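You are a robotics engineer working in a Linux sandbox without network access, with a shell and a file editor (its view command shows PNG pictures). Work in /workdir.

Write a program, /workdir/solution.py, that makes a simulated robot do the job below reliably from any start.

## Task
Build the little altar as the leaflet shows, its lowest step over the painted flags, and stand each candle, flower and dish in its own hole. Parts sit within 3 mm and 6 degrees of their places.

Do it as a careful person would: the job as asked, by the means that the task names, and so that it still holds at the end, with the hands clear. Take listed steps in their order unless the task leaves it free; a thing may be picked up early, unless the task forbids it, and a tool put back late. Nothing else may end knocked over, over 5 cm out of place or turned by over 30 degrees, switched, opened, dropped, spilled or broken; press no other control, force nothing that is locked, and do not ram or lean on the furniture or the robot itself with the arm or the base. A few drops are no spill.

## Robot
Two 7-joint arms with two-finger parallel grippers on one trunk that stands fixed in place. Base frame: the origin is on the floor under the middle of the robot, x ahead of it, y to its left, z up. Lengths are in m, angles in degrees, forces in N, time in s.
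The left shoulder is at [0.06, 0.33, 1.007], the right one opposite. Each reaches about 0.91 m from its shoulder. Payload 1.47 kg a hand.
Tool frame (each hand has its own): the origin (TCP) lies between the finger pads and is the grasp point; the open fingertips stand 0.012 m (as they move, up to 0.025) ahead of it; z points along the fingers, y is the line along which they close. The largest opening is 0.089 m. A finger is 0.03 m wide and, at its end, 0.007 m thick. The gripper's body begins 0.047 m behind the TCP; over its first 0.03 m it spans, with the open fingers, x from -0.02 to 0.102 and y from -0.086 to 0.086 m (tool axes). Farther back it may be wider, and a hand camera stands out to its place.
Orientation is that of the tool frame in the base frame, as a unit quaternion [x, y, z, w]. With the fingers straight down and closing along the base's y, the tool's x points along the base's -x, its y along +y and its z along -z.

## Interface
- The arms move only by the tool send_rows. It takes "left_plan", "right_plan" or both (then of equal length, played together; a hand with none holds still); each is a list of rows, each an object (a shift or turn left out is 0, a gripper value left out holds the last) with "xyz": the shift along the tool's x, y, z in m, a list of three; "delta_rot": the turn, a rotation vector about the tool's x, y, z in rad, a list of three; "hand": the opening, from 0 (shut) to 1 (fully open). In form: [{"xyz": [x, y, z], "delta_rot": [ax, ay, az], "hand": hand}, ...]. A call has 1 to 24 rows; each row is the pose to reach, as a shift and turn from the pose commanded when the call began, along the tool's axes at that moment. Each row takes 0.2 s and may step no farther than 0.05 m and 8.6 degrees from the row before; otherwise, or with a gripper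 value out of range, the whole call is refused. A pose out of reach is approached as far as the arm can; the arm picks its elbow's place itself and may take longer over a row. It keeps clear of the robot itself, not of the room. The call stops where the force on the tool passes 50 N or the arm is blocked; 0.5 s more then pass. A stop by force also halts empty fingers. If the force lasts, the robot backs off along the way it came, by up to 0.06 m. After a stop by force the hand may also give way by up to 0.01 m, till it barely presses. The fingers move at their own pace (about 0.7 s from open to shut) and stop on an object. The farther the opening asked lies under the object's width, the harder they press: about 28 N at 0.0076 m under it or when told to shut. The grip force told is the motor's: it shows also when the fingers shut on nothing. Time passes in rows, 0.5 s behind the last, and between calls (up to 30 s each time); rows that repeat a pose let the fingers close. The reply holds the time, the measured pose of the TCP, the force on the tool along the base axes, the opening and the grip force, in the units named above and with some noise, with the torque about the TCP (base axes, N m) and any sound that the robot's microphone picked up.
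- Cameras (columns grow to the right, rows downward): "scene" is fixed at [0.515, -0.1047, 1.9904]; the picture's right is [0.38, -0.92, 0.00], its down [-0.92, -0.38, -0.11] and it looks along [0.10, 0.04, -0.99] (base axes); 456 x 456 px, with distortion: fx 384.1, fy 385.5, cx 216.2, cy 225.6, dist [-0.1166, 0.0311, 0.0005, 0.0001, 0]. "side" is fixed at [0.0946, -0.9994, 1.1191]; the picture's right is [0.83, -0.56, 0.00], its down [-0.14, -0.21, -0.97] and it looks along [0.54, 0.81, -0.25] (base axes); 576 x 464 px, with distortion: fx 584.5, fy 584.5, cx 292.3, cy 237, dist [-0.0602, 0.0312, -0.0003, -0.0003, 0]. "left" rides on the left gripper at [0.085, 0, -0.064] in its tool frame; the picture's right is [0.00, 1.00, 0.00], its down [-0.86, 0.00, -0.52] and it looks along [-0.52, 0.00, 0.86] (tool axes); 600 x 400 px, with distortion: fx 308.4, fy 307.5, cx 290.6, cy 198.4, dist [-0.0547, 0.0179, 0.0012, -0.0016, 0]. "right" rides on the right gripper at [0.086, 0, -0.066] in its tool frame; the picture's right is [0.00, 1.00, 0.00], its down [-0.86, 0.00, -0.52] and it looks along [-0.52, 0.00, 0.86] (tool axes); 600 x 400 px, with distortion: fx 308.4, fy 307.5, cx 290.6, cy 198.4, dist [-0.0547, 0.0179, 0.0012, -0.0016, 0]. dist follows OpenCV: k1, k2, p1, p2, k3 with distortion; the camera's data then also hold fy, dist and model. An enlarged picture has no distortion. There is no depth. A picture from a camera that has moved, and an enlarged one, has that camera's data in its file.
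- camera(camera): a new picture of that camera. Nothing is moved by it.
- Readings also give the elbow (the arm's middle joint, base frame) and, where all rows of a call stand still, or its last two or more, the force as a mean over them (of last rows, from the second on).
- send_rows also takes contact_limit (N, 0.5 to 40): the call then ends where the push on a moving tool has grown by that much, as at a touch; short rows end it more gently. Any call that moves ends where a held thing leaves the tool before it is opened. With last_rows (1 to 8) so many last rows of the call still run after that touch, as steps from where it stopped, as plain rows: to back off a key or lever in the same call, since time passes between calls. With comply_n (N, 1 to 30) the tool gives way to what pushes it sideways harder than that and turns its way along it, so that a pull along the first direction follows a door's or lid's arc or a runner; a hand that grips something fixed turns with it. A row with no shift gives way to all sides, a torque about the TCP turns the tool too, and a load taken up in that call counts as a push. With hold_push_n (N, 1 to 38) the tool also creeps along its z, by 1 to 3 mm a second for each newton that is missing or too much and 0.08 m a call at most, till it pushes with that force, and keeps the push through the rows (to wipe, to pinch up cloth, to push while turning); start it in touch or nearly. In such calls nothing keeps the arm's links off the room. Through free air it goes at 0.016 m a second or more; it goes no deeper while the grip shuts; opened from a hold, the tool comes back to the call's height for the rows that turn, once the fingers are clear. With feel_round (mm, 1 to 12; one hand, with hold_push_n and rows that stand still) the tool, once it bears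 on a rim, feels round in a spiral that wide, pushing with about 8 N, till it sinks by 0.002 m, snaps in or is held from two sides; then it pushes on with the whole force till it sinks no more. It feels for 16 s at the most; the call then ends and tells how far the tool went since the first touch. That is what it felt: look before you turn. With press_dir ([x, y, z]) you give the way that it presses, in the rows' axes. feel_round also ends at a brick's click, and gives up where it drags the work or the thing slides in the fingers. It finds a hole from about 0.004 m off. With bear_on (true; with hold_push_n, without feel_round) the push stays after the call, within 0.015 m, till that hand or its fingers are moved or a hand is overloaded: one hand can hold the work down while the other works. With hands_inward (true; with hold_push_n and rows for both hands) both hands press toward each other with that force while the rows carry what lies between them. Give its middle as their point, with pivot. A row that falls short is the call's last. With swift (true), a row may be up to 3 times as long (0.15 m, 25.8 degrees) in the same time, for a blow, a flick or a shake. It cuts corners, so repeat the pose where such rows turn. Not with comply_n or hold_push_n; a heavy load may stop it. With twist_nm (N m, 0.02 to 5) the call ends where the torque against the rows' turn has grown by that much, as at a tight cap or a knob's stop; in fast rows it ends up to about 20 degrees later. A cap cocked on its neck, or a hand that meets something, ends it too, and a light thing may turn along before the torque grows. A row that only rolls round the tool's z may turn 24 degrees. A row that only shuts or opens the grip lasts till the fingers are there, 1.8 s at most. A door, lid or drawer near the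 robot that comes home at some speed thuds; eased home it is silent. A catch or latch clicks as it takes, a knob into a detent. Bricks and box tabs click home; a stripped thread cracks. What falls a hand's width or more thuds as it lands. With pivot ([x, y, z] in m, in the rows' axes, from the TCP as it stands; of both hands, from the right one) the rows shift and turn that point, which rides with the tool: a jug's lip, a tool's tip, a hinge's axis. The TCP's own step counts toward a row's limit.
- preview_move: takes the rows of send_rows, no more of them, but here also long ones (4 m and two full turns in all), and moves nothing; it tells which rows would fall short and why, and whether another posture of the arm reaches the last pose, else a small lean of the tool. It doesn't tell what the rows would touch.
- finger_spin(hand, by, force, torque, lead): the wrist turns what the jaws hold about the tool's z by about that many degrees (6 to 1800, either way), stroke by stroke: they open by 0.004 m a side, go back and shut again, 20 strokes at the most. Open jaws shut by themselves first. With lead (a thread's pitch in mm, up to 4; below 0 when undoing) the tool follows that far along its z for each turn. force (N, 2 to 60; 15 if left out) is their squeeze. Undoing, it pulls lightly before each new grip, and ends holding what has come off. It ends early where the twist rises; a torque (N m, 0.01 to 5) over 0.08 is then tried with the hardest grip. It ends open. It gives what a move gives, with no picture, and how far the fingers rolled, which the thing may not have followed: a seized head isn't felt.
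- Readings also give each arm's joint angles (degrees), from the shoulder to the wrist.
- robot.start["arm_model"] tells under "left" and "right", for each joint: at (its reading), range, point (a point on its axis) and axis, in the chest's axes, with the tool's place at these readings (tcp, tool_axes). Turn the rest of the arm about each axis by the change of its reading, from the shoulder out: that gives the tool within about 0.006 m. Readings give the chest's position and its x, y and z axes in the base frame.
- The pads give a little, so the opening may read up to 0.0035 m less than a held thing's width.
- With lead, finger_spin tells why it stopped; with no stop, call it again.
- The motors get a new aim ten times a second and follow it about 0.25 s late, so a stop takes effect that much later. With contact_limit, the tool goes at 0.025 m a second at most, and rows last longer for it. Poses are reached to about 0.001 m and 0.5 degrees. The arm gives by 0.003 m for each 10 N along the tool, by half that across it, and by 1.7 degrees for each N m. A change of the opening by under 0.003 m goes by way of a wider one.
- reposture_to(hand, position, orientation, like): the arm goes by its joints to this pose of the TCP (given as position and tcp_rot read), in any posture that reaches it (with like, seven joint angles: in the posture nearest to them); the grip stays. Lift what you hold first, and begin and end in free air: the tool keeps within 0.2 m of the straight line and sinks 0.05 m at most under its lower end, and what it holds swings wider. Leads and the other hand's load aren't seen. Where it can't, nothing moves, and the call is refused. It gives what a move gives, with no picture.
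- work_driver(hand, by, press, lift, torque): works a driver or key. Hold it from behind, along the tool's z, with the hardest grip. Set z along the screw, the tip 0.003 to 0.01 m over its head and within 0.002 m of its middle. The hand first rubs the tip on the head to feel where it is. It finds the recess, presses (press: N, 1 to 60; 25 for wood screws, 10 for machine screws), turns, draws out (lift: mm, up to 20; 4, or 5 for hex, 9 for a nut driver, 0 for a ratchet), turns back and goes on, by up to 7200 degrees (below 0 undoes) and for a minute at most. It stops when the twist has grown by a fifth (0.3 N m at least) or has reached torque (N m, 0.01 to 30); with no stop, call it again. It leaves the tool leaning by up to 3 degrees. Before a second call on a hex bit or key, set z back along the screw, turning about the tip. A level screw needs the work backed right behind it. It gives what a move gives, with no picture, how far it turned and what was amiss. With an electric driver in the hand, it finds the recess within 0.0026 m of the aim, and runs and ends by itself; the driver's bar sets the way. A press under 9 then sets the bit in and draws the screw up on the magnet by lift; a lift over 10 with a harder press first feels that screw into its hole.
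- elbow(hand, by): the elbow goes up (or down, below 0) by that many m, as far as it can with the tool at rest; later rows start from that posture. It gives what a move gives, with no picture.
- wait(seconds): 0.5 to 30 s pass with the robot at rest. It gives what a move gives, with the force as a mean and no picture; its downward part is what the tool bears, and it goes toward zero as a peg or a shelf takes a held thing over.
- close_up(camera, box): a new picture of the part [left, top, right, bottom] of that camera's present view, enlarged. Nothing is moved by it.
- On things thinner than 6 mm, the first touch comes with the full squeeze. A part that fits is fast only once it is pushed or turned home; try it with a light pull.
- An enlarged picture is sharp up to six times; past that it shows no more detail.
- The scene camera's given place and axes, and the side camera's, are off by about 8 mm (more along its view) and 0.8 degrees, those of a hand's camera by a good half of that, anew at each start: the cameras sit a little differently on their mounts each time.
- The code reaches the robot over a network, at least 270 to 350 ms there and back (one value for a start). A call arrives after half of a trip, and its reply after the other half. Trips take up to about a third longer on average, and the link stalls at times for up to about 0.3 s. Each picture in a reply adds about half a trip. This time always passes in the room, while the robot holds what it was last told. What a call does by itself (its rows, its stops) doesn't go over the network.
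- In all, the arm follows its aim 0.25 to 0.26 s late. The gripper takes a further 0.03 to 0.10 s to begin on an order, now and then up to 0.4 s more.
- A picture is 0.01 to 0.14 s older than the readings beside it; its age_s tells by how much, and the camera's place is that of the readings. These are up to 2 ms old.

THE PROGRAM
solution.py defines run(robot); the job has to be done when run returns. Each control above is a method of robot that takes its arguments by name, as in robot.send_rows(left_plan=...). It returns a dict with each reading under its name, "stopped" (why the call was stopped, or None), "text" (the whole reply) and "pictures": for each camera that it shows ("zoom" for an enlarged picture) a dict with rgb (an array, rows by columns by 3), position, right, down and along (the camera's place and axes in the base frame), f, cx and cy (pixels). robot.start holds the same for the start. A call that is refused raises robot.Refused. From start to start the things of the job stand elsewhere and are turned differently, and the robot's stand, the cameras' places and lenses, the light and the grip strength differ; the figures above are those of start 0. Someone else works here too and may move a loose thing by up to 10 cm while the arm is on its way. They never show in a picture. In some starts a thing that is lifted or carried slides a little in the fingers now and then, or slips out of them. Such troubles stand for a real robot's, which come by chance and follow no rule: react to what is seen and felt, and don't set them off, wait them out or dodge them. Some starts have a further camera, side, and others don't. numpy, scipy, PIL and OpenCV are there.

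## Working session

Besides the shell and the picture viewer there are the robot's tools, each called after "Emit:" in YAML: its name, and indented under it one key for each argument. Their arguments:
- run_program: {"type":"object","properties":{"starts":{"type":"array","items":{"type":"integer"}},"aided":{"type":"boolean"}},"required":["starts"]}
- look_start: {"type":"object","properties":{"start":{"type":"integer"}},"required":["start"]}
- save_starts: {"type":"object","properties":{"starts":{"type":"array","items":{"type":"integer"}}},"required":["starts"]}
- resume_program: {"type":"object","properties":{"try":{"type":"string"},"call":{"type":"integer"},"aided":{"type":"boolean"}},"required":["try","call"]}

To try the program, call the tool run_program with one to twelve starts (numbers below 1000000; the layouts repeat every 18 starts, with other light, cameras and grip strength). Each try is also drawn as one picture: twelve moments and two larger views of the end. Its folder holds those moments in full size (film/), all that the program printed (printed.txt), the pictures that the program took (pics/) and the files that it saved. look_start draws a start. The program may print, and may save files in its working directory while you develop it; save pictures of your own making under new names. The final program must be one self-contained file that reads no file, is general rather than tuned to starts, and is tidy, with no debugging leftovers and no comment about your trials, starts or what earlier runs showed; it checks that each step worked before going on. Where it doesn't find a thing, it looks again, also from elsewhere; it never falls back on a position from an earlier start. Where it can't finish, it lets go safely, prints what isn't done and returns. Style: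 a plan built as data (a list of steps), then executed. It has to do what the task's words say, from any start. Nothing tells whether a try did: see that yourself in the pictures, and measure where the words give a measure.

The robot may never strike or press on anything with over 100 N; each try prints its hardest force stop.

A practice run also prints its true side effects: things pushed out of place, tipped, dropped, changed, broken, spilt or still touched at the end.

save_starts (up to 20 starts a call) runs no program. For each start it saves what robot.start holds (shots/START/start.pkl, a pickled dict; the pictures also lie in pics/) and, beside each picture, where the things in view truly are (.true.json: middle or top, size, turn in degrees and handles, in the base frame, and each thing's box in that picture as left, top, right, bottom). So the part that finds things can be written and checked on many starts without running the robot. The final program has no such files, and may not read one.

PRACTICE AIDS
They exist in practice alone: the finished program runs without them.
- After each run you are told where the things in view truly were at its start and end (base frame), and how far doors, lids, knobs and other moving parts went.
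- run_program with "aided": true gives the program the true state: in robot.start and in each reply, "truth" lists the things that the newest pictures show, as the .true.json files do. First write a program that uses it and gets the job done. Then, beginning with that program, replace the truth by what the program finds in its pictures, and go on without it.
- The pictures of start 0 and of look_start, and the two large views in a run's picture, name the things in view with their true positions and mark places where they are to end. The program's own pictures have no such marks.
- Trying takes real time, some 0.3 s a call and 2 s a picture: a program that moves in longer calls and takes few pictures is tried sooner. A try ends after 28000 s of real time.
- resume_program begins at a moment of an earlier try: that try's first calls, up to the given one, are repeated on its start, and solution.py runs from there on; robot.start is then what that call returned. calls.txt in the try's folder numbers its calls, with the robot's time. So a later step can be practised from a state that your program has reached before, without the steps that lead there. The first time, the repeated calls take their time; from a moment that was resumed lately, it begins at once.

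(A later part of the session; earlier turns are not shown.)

View /workdir/v/a.png

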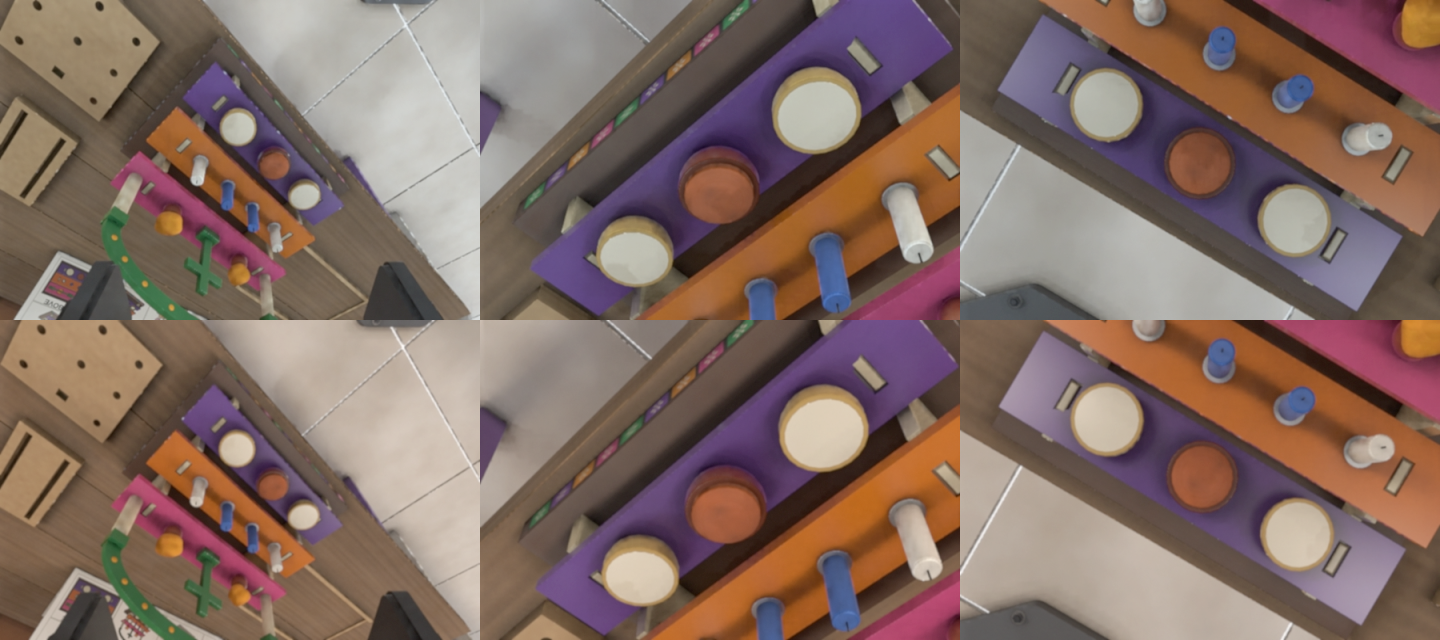

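View /workdir/runs/029_start181/film.png

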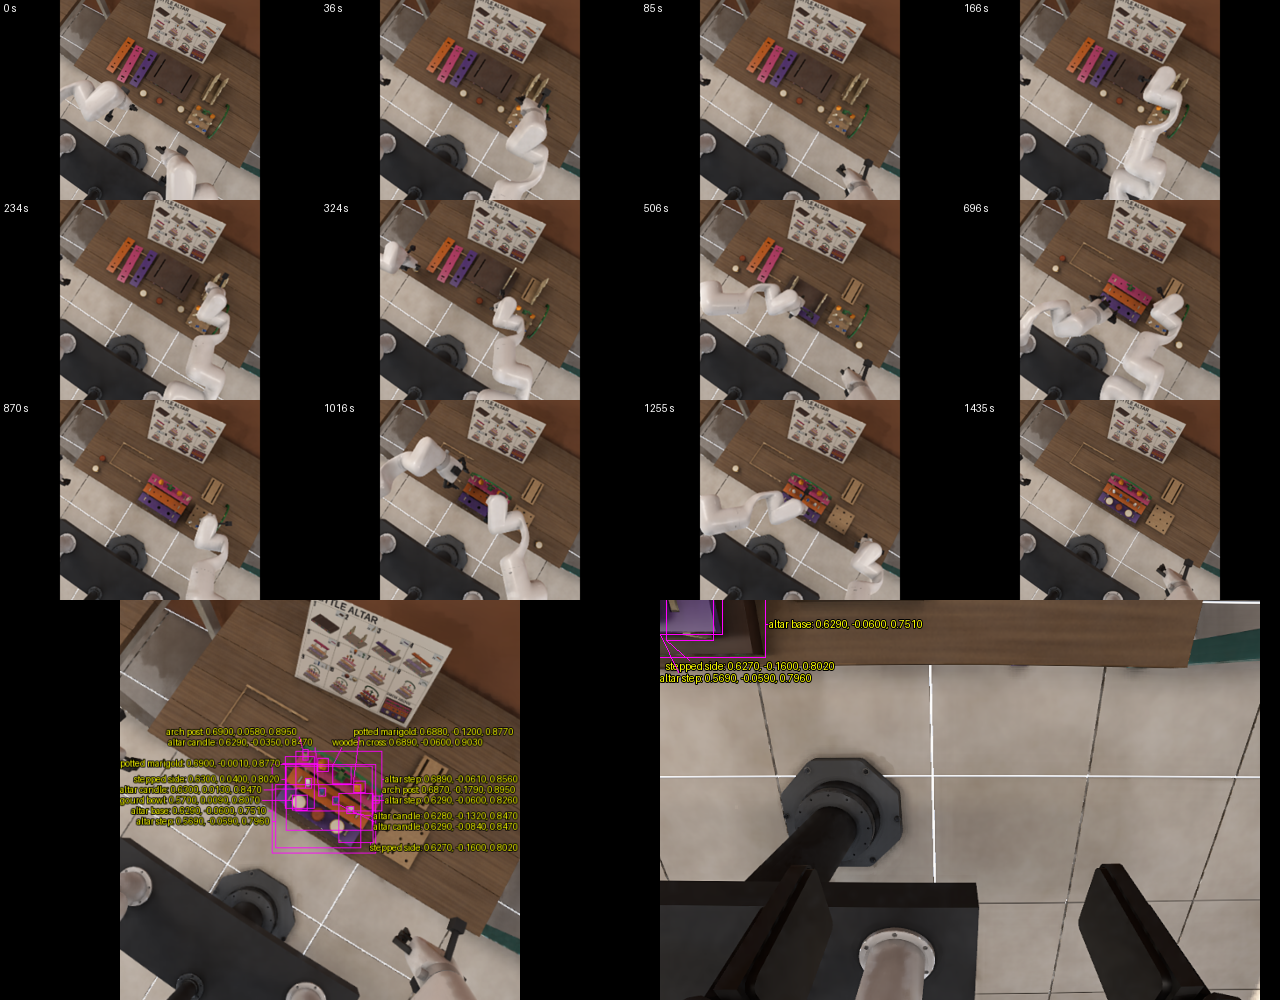

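```bash
cd /workdir && sed -n 1,40p solution.py && echo ... && sed -n 1405,1720p solution.py
```

```text
"""Builds the little altar of the leaflet with both arms.

Every part has a small solid model. Parts are found by their colour and outline and then measured by
fitting the model's edges to the pictures; the same fit finds how the cameras really sit. The job
itself is the list PLAN at the end of this file.
"""
import copy
import itertools
from dataclasses import dataclass, field, replace
from functools import cached_property

import cv2
import numpy as np
from scipy.ndimage import maximum_filter
from scipy.spatial import ConvexHull, cKDTree
from scipy.spatial.transform import Rotation

MM = 0.001
DEG = np.pi / 180
UP = np.array([0.0, 0.0, 1.0])
HANDS = ("left", "right")


# ---------------------------------------------------------------- poses

def pose(rotation=None, position=(0, 0, 0)):
    T = np.eye(4)
    if rotation is not None:
        T[:3, :3] = rotation
    T[:3, 3] = position
    return T


def inverse(T):
    return pose(T[:3, :3].T, -T[:3, :3].T @ T[:3, 3])


def apply(T, points):
    return np.asarray(points) @ T[:3, :3].T + T[:3, 3]

...
                return hand, watcher
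        return (hand,)


# ---------------------------------------------------------------- keeping track of the parts

# The kit, in the order in which it is looked for: colour, kind, number, height as laid out (mm).
KIT = [("brown", "base", 1, 0), ("purple", "purple step", 1, 12), ("pink", "pink step", 1, 12),
       ("orange", "orange step", 1, 12), ("wood", "side", 2, 20), ("yellow", "marigold", 2, 16),
       ("green", "arch", 1, 0), ("green", "cross", 1, 16), ("blue", "candle", 2, 16), ("cream", "bowl", 2, 6),
       ("red", "pot", 1, 6), ("wood", "post", 2, 16), ("white", "candle", 2, 16)]

# The least support for a part that is where it was expected, for one found elsewhere, and for no doubt left.
SEEN, FOUND, SURE = 0.26, 0.44, 0.62

# How the parts lie that have fallen over, or lean on another as a step may.
FALLEN = {"side": [about("x", 90), about("x", -90)], "arch": [about("y", 94.5)], "cross": [about("y", 94)],
          "marigold": [about("y", 82)], "post": [about("y", 90)], "candle": [about("y", 93.3)],
          "bowl": [about("y", 48)], "pot": [about("y", 48)],
          **{kind: [about("x", 11), about("x", 23)] for kind in SHAPES if "step" in kind}}
ON_EDGE = [np.eye(3), about("y", 90)]      # a side may also stay standing, on its tongue or on its back


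def spread(part, shift):
    """How far a resting part may be from where it is thought to be."""
    if part.fallen:
        return doubt(shift, 5)
    if "step" in part.kind:
        return doubt(shift, [1, 5, 3], part.pose[:3, :3])
    return doubt(shift, [0.005, 0.005, 3] if part.kind == "base" else [0.03, 0.03, 6])


def grip_spread(part, tool):
    """How far a held part may be from where it is thought to be: flat pads leave it three ways to move."""
    bulging = part.kind in ("marigold", "bowl", "pot")
    across, roll = 0.5 if bulging else 0.04, 1.0 if bulging or "step" in part.kind else 0.04
    lever = np.eye(6)
    lever[:3, 3:] = np.cross(part.pose[:3, 3] - tool[:3, 3], np.eye(3))
    return lever @ doubt([2, across, 2], [roll, 2, roll if part.kind in ROUND else 0.04], tool[:3, :3]) @ lever.T


class Sight(World):
    """Finds the parts and measures them again before they are touched."""

    def tour(self):
        """Pictures of the whole table: from the scene camera, and from both hands in turn."""
        above = [self.shoot(["scene"], patch(WORKSPACE + [0, y, 0], 0.215))[0] for y in (0.3, -0.03, -0.36)]
        rounds = []
        for hand, y in (("right", -0.27), ("left", 0.17)):
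            if not self.busy(hand):
                rounds.append(self.look_round(hand, WORKSPACE + [0.1 * self.whim(), y + 0.2 * self.whim(), 0.02], 5))
                self.go_home(hand)
        return above, [view for views in itertools.zip_longest(*rounds) for view in views if view]

    def survey(self):
        """Finds the whole kit, how the cameras sit and where the table is free."""
        for hand in HANDS:
            self.arms.reposture(hand, HOME[hand])
        above, close = self.tour()
        self.learn_table_colour(above + close)
        found, missing = [], []
        for colour, kind, _, height in KIT[:4]:
            rests, finds = resting(kind, TABLE_HEIGHT + height * MM, sunk=True), []
            for view in above + close[:4]:
                if view in above or not any(find.support > FOUND for find in finds):
                    finds += search(Part(colour, kind), [view], rests, found, doubt([9, 9, 3], [0.01, 0.01, 5]),
                                    WORKSPACE, 0.7, count=2)
            if not any(find.support > FOUND for find in finds):
                raise Trouble(f"no {kind} is in sight")
            found.append(max(finds, key=lambda find: find.support))
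        for _ in range(2):
            calibrate(above + close, found, lambda part: spread(part, 30))
        for colour, kind, number, height in KIT[4:]:
            rests = resting(kind, found[0].pose[2, 3] + height * MM, sunk=True)
            for _ in range(number):
                for scouts, count in ((4, 3), (len(close), 8)):
                    finds = search(Part(colour, kind), close, rests, found, doubt([6, 6, 4], [0.03, 0.03, 6]),
                                   WORKSPACE, 0.7, scouts, count)
                    if finds and finds[0].support > FOUND:
                        found.append(finds[0])
                        break
                else:
                    missing.append(finds[0] if finds else Part(colour, kind, pose(None, WORKSPACE)))
        bodies = [Body([part], spread(part, 8)) for part in found]
        fit(above + close, bodies, found, 3 * MM, list(self.cameras.values()))
        self.base, self.parts, self.lost = found[0], found, missing
        self.table = Table(self.base.pose[2, 3], above + close, found + missing)
        if sides := [part for part in found if part.kind == "side"]:
            self.table.add_rack(sides)
        self.face_flags(close)

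    def learn_table_colour(self, views):
        spots = np.stack(np.mgrid[-34:38, -120:110, :1], -1).reshape(-1, 3) * 5 * MM + WORKSPACE
        for camera in self.cameras.values():
            colours = []
            for view in (view for view in views if view.camera is camera):
                pixels = view.project(spots)[0]
                colours.append(sample(view.rgb, pixels)[view.contains(pixels) & ~view.hidden(spots, [])])
            camera.table_colour = commonest(np.vstack(colours))

    def face_flags(self, views):
        """Turns the base's frame so that its -x is toward the face with the painted flags."""
        painted = {}
        for side in (-1, 1):
            face = apply(self.base.pose, np.stack(np.mgrid[:1, -120:121:2, 6:18:2], -1).reshape(-1, 3) * MM
                         + [side * 0.105, 0, 0])
            for view in views:
                if unit(view.pose[:3, 3] - face.mean(0)) @ self.base.pose[:3, 0] * side > 0.15:
                    pixels = view.project(face)[0]
                    shown = view.contains(pixels) & ~view.hidden(face, self.others(self.base))
                    logs = np.log(sample(view.rgb, pixels)[shown] / view.camera.table_colour + 0.1)
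                    painted.setdefault(side, []).extend(np.ptp(logs, axis=1) > 0.35)
        share = {side: np.mean(painted[side]) if len(painted.get(side, ())) > 100 else 0.08 for side in (-1, 1)}
        if share[1] > share[-1]:
            self.base.pose = self.base.pose @ pose(about("z", 180))

    def measured(self, part, views):
        """A copy of a resting part, fitted to the views where it is thought to be."""
        trial = replace(part)
        covariance = doubt([4, 4, 1], 0.01) + spread(part, 0.1) / 4
        fit(views, [Body([trial], covariance)], self.others(part), 6 * MM)
        return trial

    def refit(self, part, views):
        """Measures a loose part where it is thought to be; tells whether it is there."""
        trial = self.measured(part, views)
        if trial.support > SEEN:
            part.pose, part.support = trial.pose, trial.support
        return trial.support > SEEN

    def stays(self, part, hand):
        """Whether a hand's camera shows a part still where it was measured."""
        trial = self.measured(part, self.shoot([hand], part.cloud))
        return trial.support > SEEN / 2 and alike(part, trial.pose, part.pose, 5 * MM)

    def altar_body(self, parts, shift=4, degrees=2):
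        return Body(parts, doubt([shift, shift, 0.7], [0.01, 0.01, degrees]), self.altar)

    def refit_altar(self, views, reach=8 * MM):
        """Measures the altar where it is thought to be; tells whether it is there."""
        body, before = self.altar_body(self.altar[:6]), [part.pose for part in self.altar]
        found = fit(views, [body], self.parts, reach)
        if support(found) < SEEN:
            for part, T in zip(self.altar, before):
                part.pose = T
        return support(found) >= SEEN

    def rests(self, part):
        """The ways in which a part may have come to rest, in groups of one height and lean; likeliest first."""
        if part in self.altar:
            yield resting(part.kind, part.pose[2, 3], sunk=True)
            return
        laid_out = next(height for _, kind, _, height in KIT if kind == part.kind)
        yield resting(part.kind, self.table.height + laid_out * MM, sunk=True)
        for height in [0, 19] + [slot.place[2] + 8 for slot in self.mounted if "step" in slot.kind]:
            for lean in FALLEN.get(part.kind, []) + ON_EDGE * (part.kind == "side"):
                yield resting(part.kind, self.table.height + height * MM, lean)
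            if height != laid_out and part.kind != "side":
                yield resting(part.kind, self.table.height + height * MM, sunk=True)

    def settled(self, part, views):
        """A part as it is found close to its last pose, where it may have sunk or be stuck askew."""
        extent = np.abs(part.shape.corners).max(0)
        steps = [5 * MM / max(extent[2], reach) for reach in extent[1::-1]]
        leans = [part.pose @ pose(turn(np.r_[np.multiply(steps, counts), 0]))
                 for counts in itertools.product(range(-2, 3), repeat=2)]
        shifts = np.stack(np.mgrid[-8:9:2, -8:9:2, -30:15:2], -1).reshape(-1, 3) * MM
        trial = replace(part, sunk=not part.fallen, shaded=False)
        trial.pose = lock_on(views, trial, leans, shifts, self.parts)
        fit(views, [Body([trial], doubt(4, 4))], self.parts, 6 * MM)
        return replace(trial, support=0) if any(overlap(trial, other) for other in self.parts) else trial

    def seek(self, part):
        """A part as it is found anew, first near its last place and then all over the table."""
        free = [hand for hand in HANDS if not self.busy(hand)]
        for hand in free:
            self.go_home(hand)
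        known = self.others(*self.altar) if part in self.altar else self.parts
        best = replace(part, support=0)
        for wide in (False, True):
            if wide:
                near, (above, close) = WORKSPACE, self.tour()
                views = close + above
            else:
                near = np.r_[part.middle[:2], (part.middle[2] + self.table.height) / 2]
                views = self.look_round(max(free, key=lambda hand: SIGN[hand] * near[1]), near, 4, 0.17)
                if part not in self.altar:
                    best = self.settled(part, views)
            for rests in self.rests(part):
                if best.support > 0.75:
                    break
                model = Part(part.colour, part.kind, rests[0], sunk=tilt(rests[0]) < 30)
                turns = doubt([6, 6, 5], 5) if "step" in part.kind else spread(model, [6, 6, 5])
                finds = search(model, views, rests, known, turns, near, 0.7 if wide else 0.22,
                               count=3 if model.fallen else 6)
                finds = [find for find in finds if not (find.fallen and self.table.takes_up(find.cloud))]
                best = max([best] + finds, key=lambda find: find.support)
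            if best.support > (FOUND if wide else SURE):
                return best
        raise Trouble(f"the {part} isn't to be seen")

    def find_lost(self):
        while self.lost:
            self.parts.append(replace(self.seek(self.lost[0]), strayed=True))
            del self.lost[0]

    def find_altar(self):
        """Finds the altar anew by its lowest step or, before that is on, by its base."""
        mark = next((part for part in self.altar if part.kind == "purple step"), self.base)
        found = nearest_alike(mark.kind, self.seek(mark).pose, mark.pose)
        self.altar_body([mark]).move(difference(found, mark.pose) * [1, 1, 0, 0, 0, 1])

    def carriers(self, part):
        """The mounted parts that tell best where a part's seat is."""
        also = {"pink step": ("purple step", "orange step"), "arch": ("orange step", "pink step")}
        kinds = (CARRIER[part.kind], *also.get(part.kind, ()))
        return [other for other in self.altar if other.kind in kinds and other is not part]

    def gauge(self, slot, cameras, sag=0.0):
        """Measures the held part, which may hang lower by sag, and its seat side by side; tells if that is there."""
        held, seat = self.held, self.seat(slot)
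        part, others = held.part, self.others(held.part)
        views = self.shoot(cameras, np.vstack([part.cloud, apply(seat, part.shape.cloud), patch(seat[:3, 3], 0.035)]))
        tool, believed = self.arms.tool(held.hand), part.pose
        covariance = grip_spread(part, tool)
        shifts = grid(tool[:3, 0], tool[:3, 2], 0.018 + sag / 2, 1.5 * MM) - sag / 2 * UP
        swings = [tool @ pose(about("y", degrees)) @ held.in_hand for degrees in range(-30, 31, 3)]
        guessed = [lock_on(views, part, swings[first:first + 7], shifts, others) for first in (0, 7, 14)]
        scored = []
        for T in [believed] + guessed:
            trial = replace(part, pose=T)
            score = evidence(fit(views, [Body([trial], covariance)], others, 4 * MM))
            scored.append((score + 12, believed) if T is believed else (score, trial.pose))
        part.pose = max(scored, key=lambda entry: entry[0])[1]
        mounts = [view.slacken(*slack) for view, slack in zip(views, ((0.5, 0.15), (1.5, 0.3)))]
        bodies = [Body([part], covariance), self.altar_body(self.carriers(part))]
        found = fit(views, bodies, self.parts, 5 * MM, mounts)
        carried = support([contour for contour in found if contour.part is not part])
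        if part.support > SEEN:
            held.in_hand = inverse(tool) @ part.pose
        self.follow()
        return carried > SEEN

    def sits(self, part, slot, views):
        """Whether the views show a part well within its slot's tolerance."""
        trial = replace(part, pose=nearest_alike(part.kind, self.seat(slot), part.pose), shaded=True)
        views = [copy.copy(view) for view in views]
        mounts = [view.slacken(1.0, 0.2) for view in views]
        bodies = [Body([trial], doubt([1.5, 1.5, 3], 2)), self.altar_body(self.carriers(part), 2, 1)]
        fit(views, bodies, self.others(part) + [trial], 5 * MM, mounts)
        error = difference(trial.pose, nearest_alike(part.kind, self.seat(slot), trial.pose))
        return trial.support > SURE and np.linalg.norm(error[:3]) < 2.7 * MM and np.linalg.norm(error[3:]) < 5 * DEG


# ---------------------------------------------------------------- building

FOOTED = ("purple step", "orange step", "pink step", "arch", "bowl", "pot")      # parts that stand on the bare table
DISHES = ("bowl", "pot")


class Builder(Sight):
    """Carries out the steps of the plan."""

    def approach(self, part, target):
        """Goes over a part and measures it; gives the transfer that brings it from there to target()."""
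        for _ in range(4):
            transfer = plan_transfer(part, target(), self.obstacles(part))
            if transfer is None:
                raise Trouble(f"no way to hold the {part} is within reach")
            hand, wide = transfer.hand, transfer.grasp.wide
            over = shifted(transfer.pick @ pose(None, (0, 0, -0.05)), 0.02 * UP)
            self.travel(hand, self.obstacles().cleared(over, wide), wide)
            views = self.shoot([hand], part.cloud, 0.04)
            if part in self.altar and not self.refit_altar(views):
                self.find_altar()
            elif part not in self.altar and not self.refit(part, views):
                raise Trouble(f"the {part} isn't where it was")
            if alike(part, part.pose, transfer.origin, 3 * MM):
                measured = nearest_alike(part.kind, part.pose, transfer.origin)
                transfer.in_hand = inverse(transfer.pick) @ transfer.origin
                transfer.origin, transfer.pick = measured, measured @ inverse(transfer.in_hand)
                return transfer
        raise Trouble(f"the {part} doesn't stay where it is")

    def close_in(self, transfer):
        """Lowers the open fingers round a part, with a look before and after; tells whether it has stayed."""
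        hand, wide = transfer.hand, transfer.grasp.wide
        self.travel(hand, self.obstacles().cleared(transfer.pick, wide), wide)
        if not self.stays(transfer.part, hand):
            return False
        self.move(hand, [transfer.pick], 5 * MM, contact_limit=7)
        return self.stays(transfer.part, hand)

    def take(self, part, target):
        """Shuts the fingers on a part, ready to bring it to target(); in doubt it is measured again first."""
        transfer = self.approach(part, target)
        if not self.close_in(transfer):
            transfer = self.approach(part, target)
            self.travel(transfer.hand, transfer.pick, transfer.grasp.wide)
        if part.kind == "side" and transfer.grasp.width > 20 * MM:     # it lies flat: the fingertips touch down
            self.arms.move(transfer.hand, [shifted(transfer.pick, -7 * MM * UP)], 2 * MM, contact_limit=4)
            transfer.pick = shifted(self.arms.tool(transfer.hand), 1.5 * MM * UP)
            transfer.in_hand = inverse(transfer.pick) @ transfer.origin
            self.arms.move(transfer.hand, [transfer.pick])
        width = self.arms.grip(transfer.hand, 0)
        if abs(width - transfer.grasp.width) > 3.5 * MM:
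            self.arms.grip(transfer.hand, transfer.grasp.wide)
            raise Trouble(f"the fingers shut to {width / MM:.0f} mm on the {part}")
        return transfer

    def pick_up(self, part, target):
        """Takes a loose part and lifts it out of its holder; one that the fingers miss is sought anew."""
        try:
            self.held = self.take(part, target)
        except Trouble:
            self.lose(part)
```

```bash
cd /workdir && sed -n 1720,2025p solution.py
```

```text
            self.lose(part)
            raise
        hand, part.sunk, part.shaded = self.held.hand, False, True
        self.move(hand, [shifted(self.arms.aims[hand], (DEPTH[part.kind] + 0.012) * UP)], 4 * MM, contact_limit=20)

    def holding(self, target):
        """The tool's pose with which the held part is at target."""
        held = self.held
        return nearest_alike(held.part.kind, target, held.place @ held.in_hand) @ inverse(held.in_hand)

    def gap(self, seated):
        """How far the hand stands over the pose at which its part would be seated."""
        self.follow()
        return self.arms.tool(self.held.hand)[2, 3] - seated[2, 3]

    def lower(self, seated, limit):
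        """Goes straight down, to a touch of that force."""
        self.arms.move(self.held.hand, [shifted(seated, -0.012 * UP)], 2 * MM, contact_limit=limit)
        return self.gap(seated)

    def insert(self, seated, feel):
        """Lowers the held part into its hole, feeling round on the rim if asked to; tells whether it is in."""
        hand, depth = self.held.hand, DEPTH[self.held.part.kind]
        gap = self.lower(seated, 5)
        if feel and abs(gap - depth) < 2.5 * MM:
            aim = self.arms.aims[hand]
            self.arms.play(hand, [aim] * 4, hold_push_n=8, feel_round=3, press_dir=(-aim[2, :3]).tolist())
            gap = self.gap(seated)
        if 1.5 * MM < gap < depth - 1 * MM:
            gap = self.lower(seated, 10)
        return -4 * MM < gap < 2.1 * MM

    def release(self, hand, rest=None):
        """Opens the fingers a little and draws them away till they are clear; a held part stays at rest."""
        if self.held:
            part, self.held = self.held.part, None
            part.pose, part.sunk, part.shaded = nearest_alike(part.kind, rest, part.pose), tilt(rest) < 30, False
        opening = self.arms.grip(hand, self.arms.opening(hand) + 9 * MM)
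        obstacles, start = self.obstacles(), self.arms.aims[hand]
        overhung = obstacles.gaps(start, opening, (0.012, 0.024)).min() < -0.5 * MM
        back = start @ pose(None, (0, 0, -0.03 * overhung))
        self.move(hand, [back] * int(overhung) + [obstacles.cleared(shifted(back, 0.02 * UP), opening)], 8 * MM)

    def set_down(self, target):
        hand, seated = self.held.hand, self.holding(target)
        self.travel(hand, shifted(seated, (DEPTH[self.held.part.kind] + 0.008) * UP))
        self.insert(seated, feel=tilt(target) < 30 and self.held.part.kind not in FOOTED)
        self.release(hand, target)

    def put_back(self):
        self.held.place = self.held.pick
        self.set_down(self.held.origin)

    def free_places(self, part, swept):
        """For each of some free spots, nearest first, the poses in which a part fits there."""
        table, margin = self.table, 0.038 if part.kind in DISHES else 0.018
        if part.kind == "side":        # it is laid on the base, where both hands can stand it up
            level, free = self.base.cloud[:, 2].max(), table.room(self.others(part, self.base)) > margin
            free &= table.cells[..., 0] > table.near_edge(self.base.pose[1, 3]) + 0.035
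            borne = table.distance(~table.near([self.base.skin], 8 * MM)) > 0.05
        else:
            level, borne = table.height, table.cells[..., 0] < 0.72
            free = (table.room(self.others(part)) > margin) & (table.distance(~table.ground) > 0.75 * margin)
        if swept is not None:
            free &= table.distance(swept) > 0.038
        stands = part.kind in FOOTED and not (part.fallen and part.kind == "arch")
        leans = [np.eye(3)] if stands else ON_EDGE if part.on_edge else FALLEN[part.kind]
        rests = [resting(part.kind, level, lean) for lean in leans]
        rests = [T for group in rests for T in group[::1 + len(group) // (10 if stands else 30)]]
        spots, used = table.cells[::3, ::3][(free & borne)[::3, ::3]], []
        for spot in spots[np.argsort(np.linalg.norm(spots - part.middle[:2], axis=1) + spots[:, 0])]:
            if all(np.linalg.norm(spot - other) > 0.06 for other in used):
                poses = [shifted(T, np.r_[spot - apply(T, part.shape.middle)[:2], 0]) for T in rests]
                poses = [T for T in poses if free[table.index(apply(T, part.shape.cloud))].all()]
                if poses:
                    used.append(spot)
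                    yield spot, poses

    def slide(self, part, swept):
        """Presses on a board that lies where it can't be taken, and slides it into the open."""
        plan = plan_slide(part, self.table, self.obstacles(part), swept)
        if plan:
            hand, press, shift = plan
            self.travel(hand, shifted(press, 0.02 * UP), 0)
            if self.stays(part, hand) and self.arms.move(hand, [shifted(press, -0.01 * UP)], 2 * MM, contact_limit=4):
                aim = self.arms.aims[hand]
                self.arms.move(hand, [shifted(aim, shift)], 7 * MM, hold_push_n=7, press_dir=(-aim[2, :3]).tolist())
                part.pose = shifted(part.pose, (self.arms.tool(hand) - aim)[:3, 3])
            self.move(hand, [shifted(self.arms.aims[hand], 0.04 * UP)], 8 * MM)

    def park(self, part, swept=None, seat=None):
        """Sets a part down on a free spot: outside the swept cells, or such that it can go on to its seat."""
        obstacles, options = self.obstacles(part), []
        for spot, poses in itertools.islice(self.free_places(part, swept), 12):
            for T in poses:
                if plan := plan_transfer(part, T, obstacles):
                    onward = plan if seat is None else plan_transfer(replace(part, pose=T), seat, obstacles)
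                    cost = plan.cost + 8 * np.linalg.norm(spot - part.middle[:2])
                    options.append((cost if onward is plan else cost + (onward.cost if onward else 100), T))
            if sum(cost < 100 for cost, _ in options) >= 4:
                break
        if not options:
            if part.kind in PRESS_SPOTS and not part.on_edge:
                self.slide(part, swept)
            self.lose(part)
            raise Trouble(f"the {part} couldn't be lifted from where it lay")
        target = min(options, key=lambda option: option[0])[1]
        self.pick_up(part, lambda: target)
        self.set_down(target)

    def fetch(self, slot):
        """Clears a slot and lifts the handiest part for it; a strayed one comes first, laid ready if need be."""
        fitting = [part for part in self.loose if (part.colour, part.kind) == (slot.colour, slot.kind)]
        plans = [plan_transfer(part, self.seat(slot), self.obstacles(part)) for part in fitting]
        if any(plans):
            part = min(filter(None, plans), key=lambda plan: plan.cost - 20 * plan.part.strayed).part
        else:
            part = max(fitting, key=lambda part: part.strayed)
            if not (part.fallen or part.on_edge or part.kind in FOOTED):
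                self.lose(part)
                raise Trouble(f"the {part} is out of reach")
            self.park(part, seat=self.seat(slot))
        room = apply(self.seat(slot), part.shape.skin)
        for other in self.loose:
            if other.strayed and other is not part and cKDTree(other.skin).query(room)[0].min() < 8 * MM:
                self.park(other, self.table.near([room], 0))
        self.pick_up(part, lambda: self.seat(slot))

    def hover(self, slot):
        """The tool's pose with the held part over its seat; the lower steps keep clear of the riser behind them."""
        aside = 8 * MM * (slot.kind in ("purple step", "orange step"))
        return self.holding(self.seat(slot) @ pose(None, (-aside, 0, DEPTH[slot.kind] + 0.014)))

    def offer(self, slot, feel):
        """Brings the held part down into its seat and tells whether it is in; if not, raises it again."""
        hand, seated = self.held.hand, self.holding(self.seat(slot))
        above = shifted(seated, (DEPTH[slot.kind] + 0.012) * UP)
        self.move(hand, [self.hover(slot), above], 5 * MM, 2.0, contact_limit=7)
        if self.insert(seated, feel):
            return True
        self.move(hand, [above, self.hover(slot)], 5 * MM)
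        return False

    def mount(self, slot):
        """Puts a part into its slot, and checks that it sits there."""
        if self.setbacks and self.mounted and all(part.kind in ("base", "side", "purple step") for part in self.altar):
            self.draw_base()
        if self.held and self.arms.twisted(self.held.hand):
            self.go_home(self.held.hand)
        if self.held and Posture(self.held.hand, self.hover(slot)).spare < 0:
            self.put_back()
        sag = 0.04 if self.held else 0     # a part that is still held after a trouble may have slid far down
        if not self.held:
            self.fetch(slot)
        hand, part = self.held.hand, self.held.part
        self.travel(hand, shifted(self.hover(slot), sag * UP))
        seat = self.seat(slot)
        probes = np.vstack([part.cloud, apply(seat, part.shape.cloud)])
        cameras = self.watch(hand, seat[:3, 3] + 0.02 * UP, probes[probes[:, 2] > seat[2, 3] - MM][::9])
        if sag:
            self.gauge(slot, cameras, sag)
            self.move(hand, [self.hover(slot)], 5 * MM, 2.0, contact_limit=7)
        if not any(self.gauge(slot, cameras) and self.offer(slot, feel) for feel in (False, True, True)):
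            self.travel(hand, shifted(self.held.pick, 0.08 * UP))
            self.find_altar()
            raise Trouble(f"the {part} won't go in")
        self.release(hand, self.seat(slot))
        points = np.vstack([part.cloud, patch(part.pose[:3, 3], 0.035)])
        self.mounted[slot] = part
        self.check(slot, self.shoot(cameras, points))

    def check(self, slot, views):
        """Makes sure that a slot's part sits in it, with a second look where these views leave a doubt."""
        part = self.mounted[slot]
        part.pose = nearest_alike(part.kind, self.seat(slot), part.pose)
        if not self.sits(part, slot, views):
            hand = "left" if slot.place[1] > 0 else "right"
            self.go_home(OTHER[hand])
            if not self.sits(part, slot, self.look_round(hand, part.middle, 3, max(0.06, part.shape.radius))):
                del self.mounted[slot]
                self.lose(part)
                raise Trouble(f"the {part} doesn't sit in its place")

    @cached_property
    def base_goal(self):
        """Where both hands reach all over the base: square at the table's near edge, with room at its sides."""
        room = self.table.room([part for part in self.loose if part.kind not in DISHES])
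        options = []
        for y in np.arange(-0.16, 0.1, 0.005):
            T = pose(None, (self.table.near_edge(y) + 0.112, y, self.table.height))
            T = nearest_alike("base", T, self.base.pose)
            beside = apply(T, self.base.shape.cloud[np.abs(self.base.shape.cloud[:, 0]) < 0.085])
            options.append((abs(y + 0.06) + 3 * max(0, 0.03 - room[self.table.index(beside)].min()), T))
        return min(options, key=lambda option: option[0])[1]

    def draw_base(self):
        """Slides the base within reach by its first side, after setting aside what lies in its way."""
        goal, handle = self.base_goal, self.altar[1]
        for _ in range(3):
            error = difference(goal, self.base.pose)
            if np.linalg.norm(error[:2]) < 9 * MM and abs(error[5]) < 3 * DEG:
                return
            if self.held:
                self.put_back()
            track = [moved(self.base.pose, share * error) for share in np.linspace(0, 1, 12)]
            swept = self.table.near([apply(T, self.base.shape.skin) for T in track], 4 * MM)
            ahead = swept & ~self.table.near([self.base.skin], 12 * MM)
            for part in self.loose:
                low = self.table.index(part.cloud[part.cloud[:, 2] < self.table.height + 0.018])
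                if part.kind in DISHES and (self.table.distance(swept)[low] < 0.02).any():
                    self.park(part, swept)
                elif (part.fallen or part.on_edge) and self.setbacks < 6 and ahead[low].any():
                    self.park(part, ahead if part.kind == "side" else swept)
            covered = self.table.near([self.base.skin], 6 * MM)
            riders = [part for part in self.loose if covered[self.table.index(part.middle)]]
            hand = self.take(handle, lambda: goal @ inverse(self.base.pose) @ handle.pose).hand
            start = self.arms.aims[hand]
            self.arms.move(hand, [goal @ inverse(self.base.pose) @ start], 5 * MM, 1.0, contact_limit=20)
            reached = self.arms.tool(hand) @ inverse(start) @ self.base.pose
            reached = pose(about("z", heading(reached)), (*reached[:2, 3], self.base.pose[2, 3]))
            Body([self.base], doubt(1, 1), self.altar + riders).move(difference(reached, self.base.pose))
            self.release(hand)
            if not self.refit_altar(self.look_round(hand, self.base.middle, 2, 0.17), 15 * MM):
                self.find_altar()
        raise Trouble("the base doesn't come near")

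    def inspect(self):
        """Looks the altar over; an offering that has left its hole since is put in again."""
        for slot in SLOTS:
            if slot not in self.mounted:
                self.mount(slot)
        views = []
        for hand in HANDS:
            self.go_home(OTHER[hand])
            views += self.look_round(hand, self.base.middle + 0.1 * UP, 2, 0.15)
        if not self.refit_altar(views):
            self.find_altar()
        for slot in SLOTS:
            if slot.kind not in CARRIER.values():
                self.check(slot, views)

    def withdraw(self):
        """Puts back what is still held or, failing that, sets it straight down; takes both hands clear."""
        if self.held and self.setbacks < 2:
            self.put_back()
        elif self.held:
            hand = self.held.hand
            self.lower(shifted(self.arms.aims[hand], (self.table.height - self.held.part.cloud[:, 2].min()) * UP), 5)
            self.release(hand, self.held.part.pose)
        for hand in HANDS:
            self.go_home(hand)

    def attempt(self, action, *arguments):
        """Does one step, again after each trouble; tells the last trouble if it never works."""
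        for self.setbacks in range(10):
            try:
                if action != "withdraw":
                    self.find_lost()
                getattr(self, action)(*arguments)
                return None
            except (Trouble, ValueError) as error:
                trouble = error
                print(f"Trouble in the step {action}: {trouble}")
        return trouble


# ---------------------------------------------------------------- the job

PLAN = [
    ("survey",),
    ("mount", Slot("wood", "side", (0, -100, 22))),
    ("draw_base",),
    ("mount", Slot("wood", "side", (0, 100, 22))),
    ("mount", Slot("purple", "purple step", (-60, 0, 52))),
    ("mount", Slot("orange", "orange step", (0, 0, 82))),
    ("mount", Slot("pink", "pink step", (60, 0, 112))),
    ("mount", Slot("green", "cross", (60, 0, 120))),
    ("mount", Slot("yellow", "marigold", (60, -60, 120))),
    ("mount", Slot("yellow", "marigold", (60, 60, 120))),
    ("mount", Slot("wood", "post", (60, -118, 120))),
    ("mount", Slot("wood", "post", (60, 118, 120))),
    ("mount", Slot("green", "arch", (60, 0, 190))),
    ("mount", Slot("white", "candle", (0, -72, 90))),
    ("mount", Slot("blue", "candle", (0, -24, 90))),
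    ("mount", Slot("blue", "candle", (0, 24, 90))),
    ("mount", Slot("white", "candle", (0, 72, 90))),
    ("mount", Slot("red", "pot", (-60, 0, 60))),
    ("mount", Slot("cream", "bowl", (-60, -68, 60))),
    ("mount", Slot("cream", "bowl", (-60, 68, 60))),
    ("inspect",),
    ("withdraw",),
]
SLOTS = [step[1] for step in PLAN if step[0] == "mount"]


def run(robot):
    builder = Builder(robot)
    for number, step in enumerate(PLAN):
        trouble = builder.attempt(*step)
        if trouble:
            builder.attempt("withdraw")
            print(f"Stopped, because {trouble}. Not done:")
            for undone in PLAN[number:-1]:
                print("  ", *undone)
            return
    print("The altar is built.")
```

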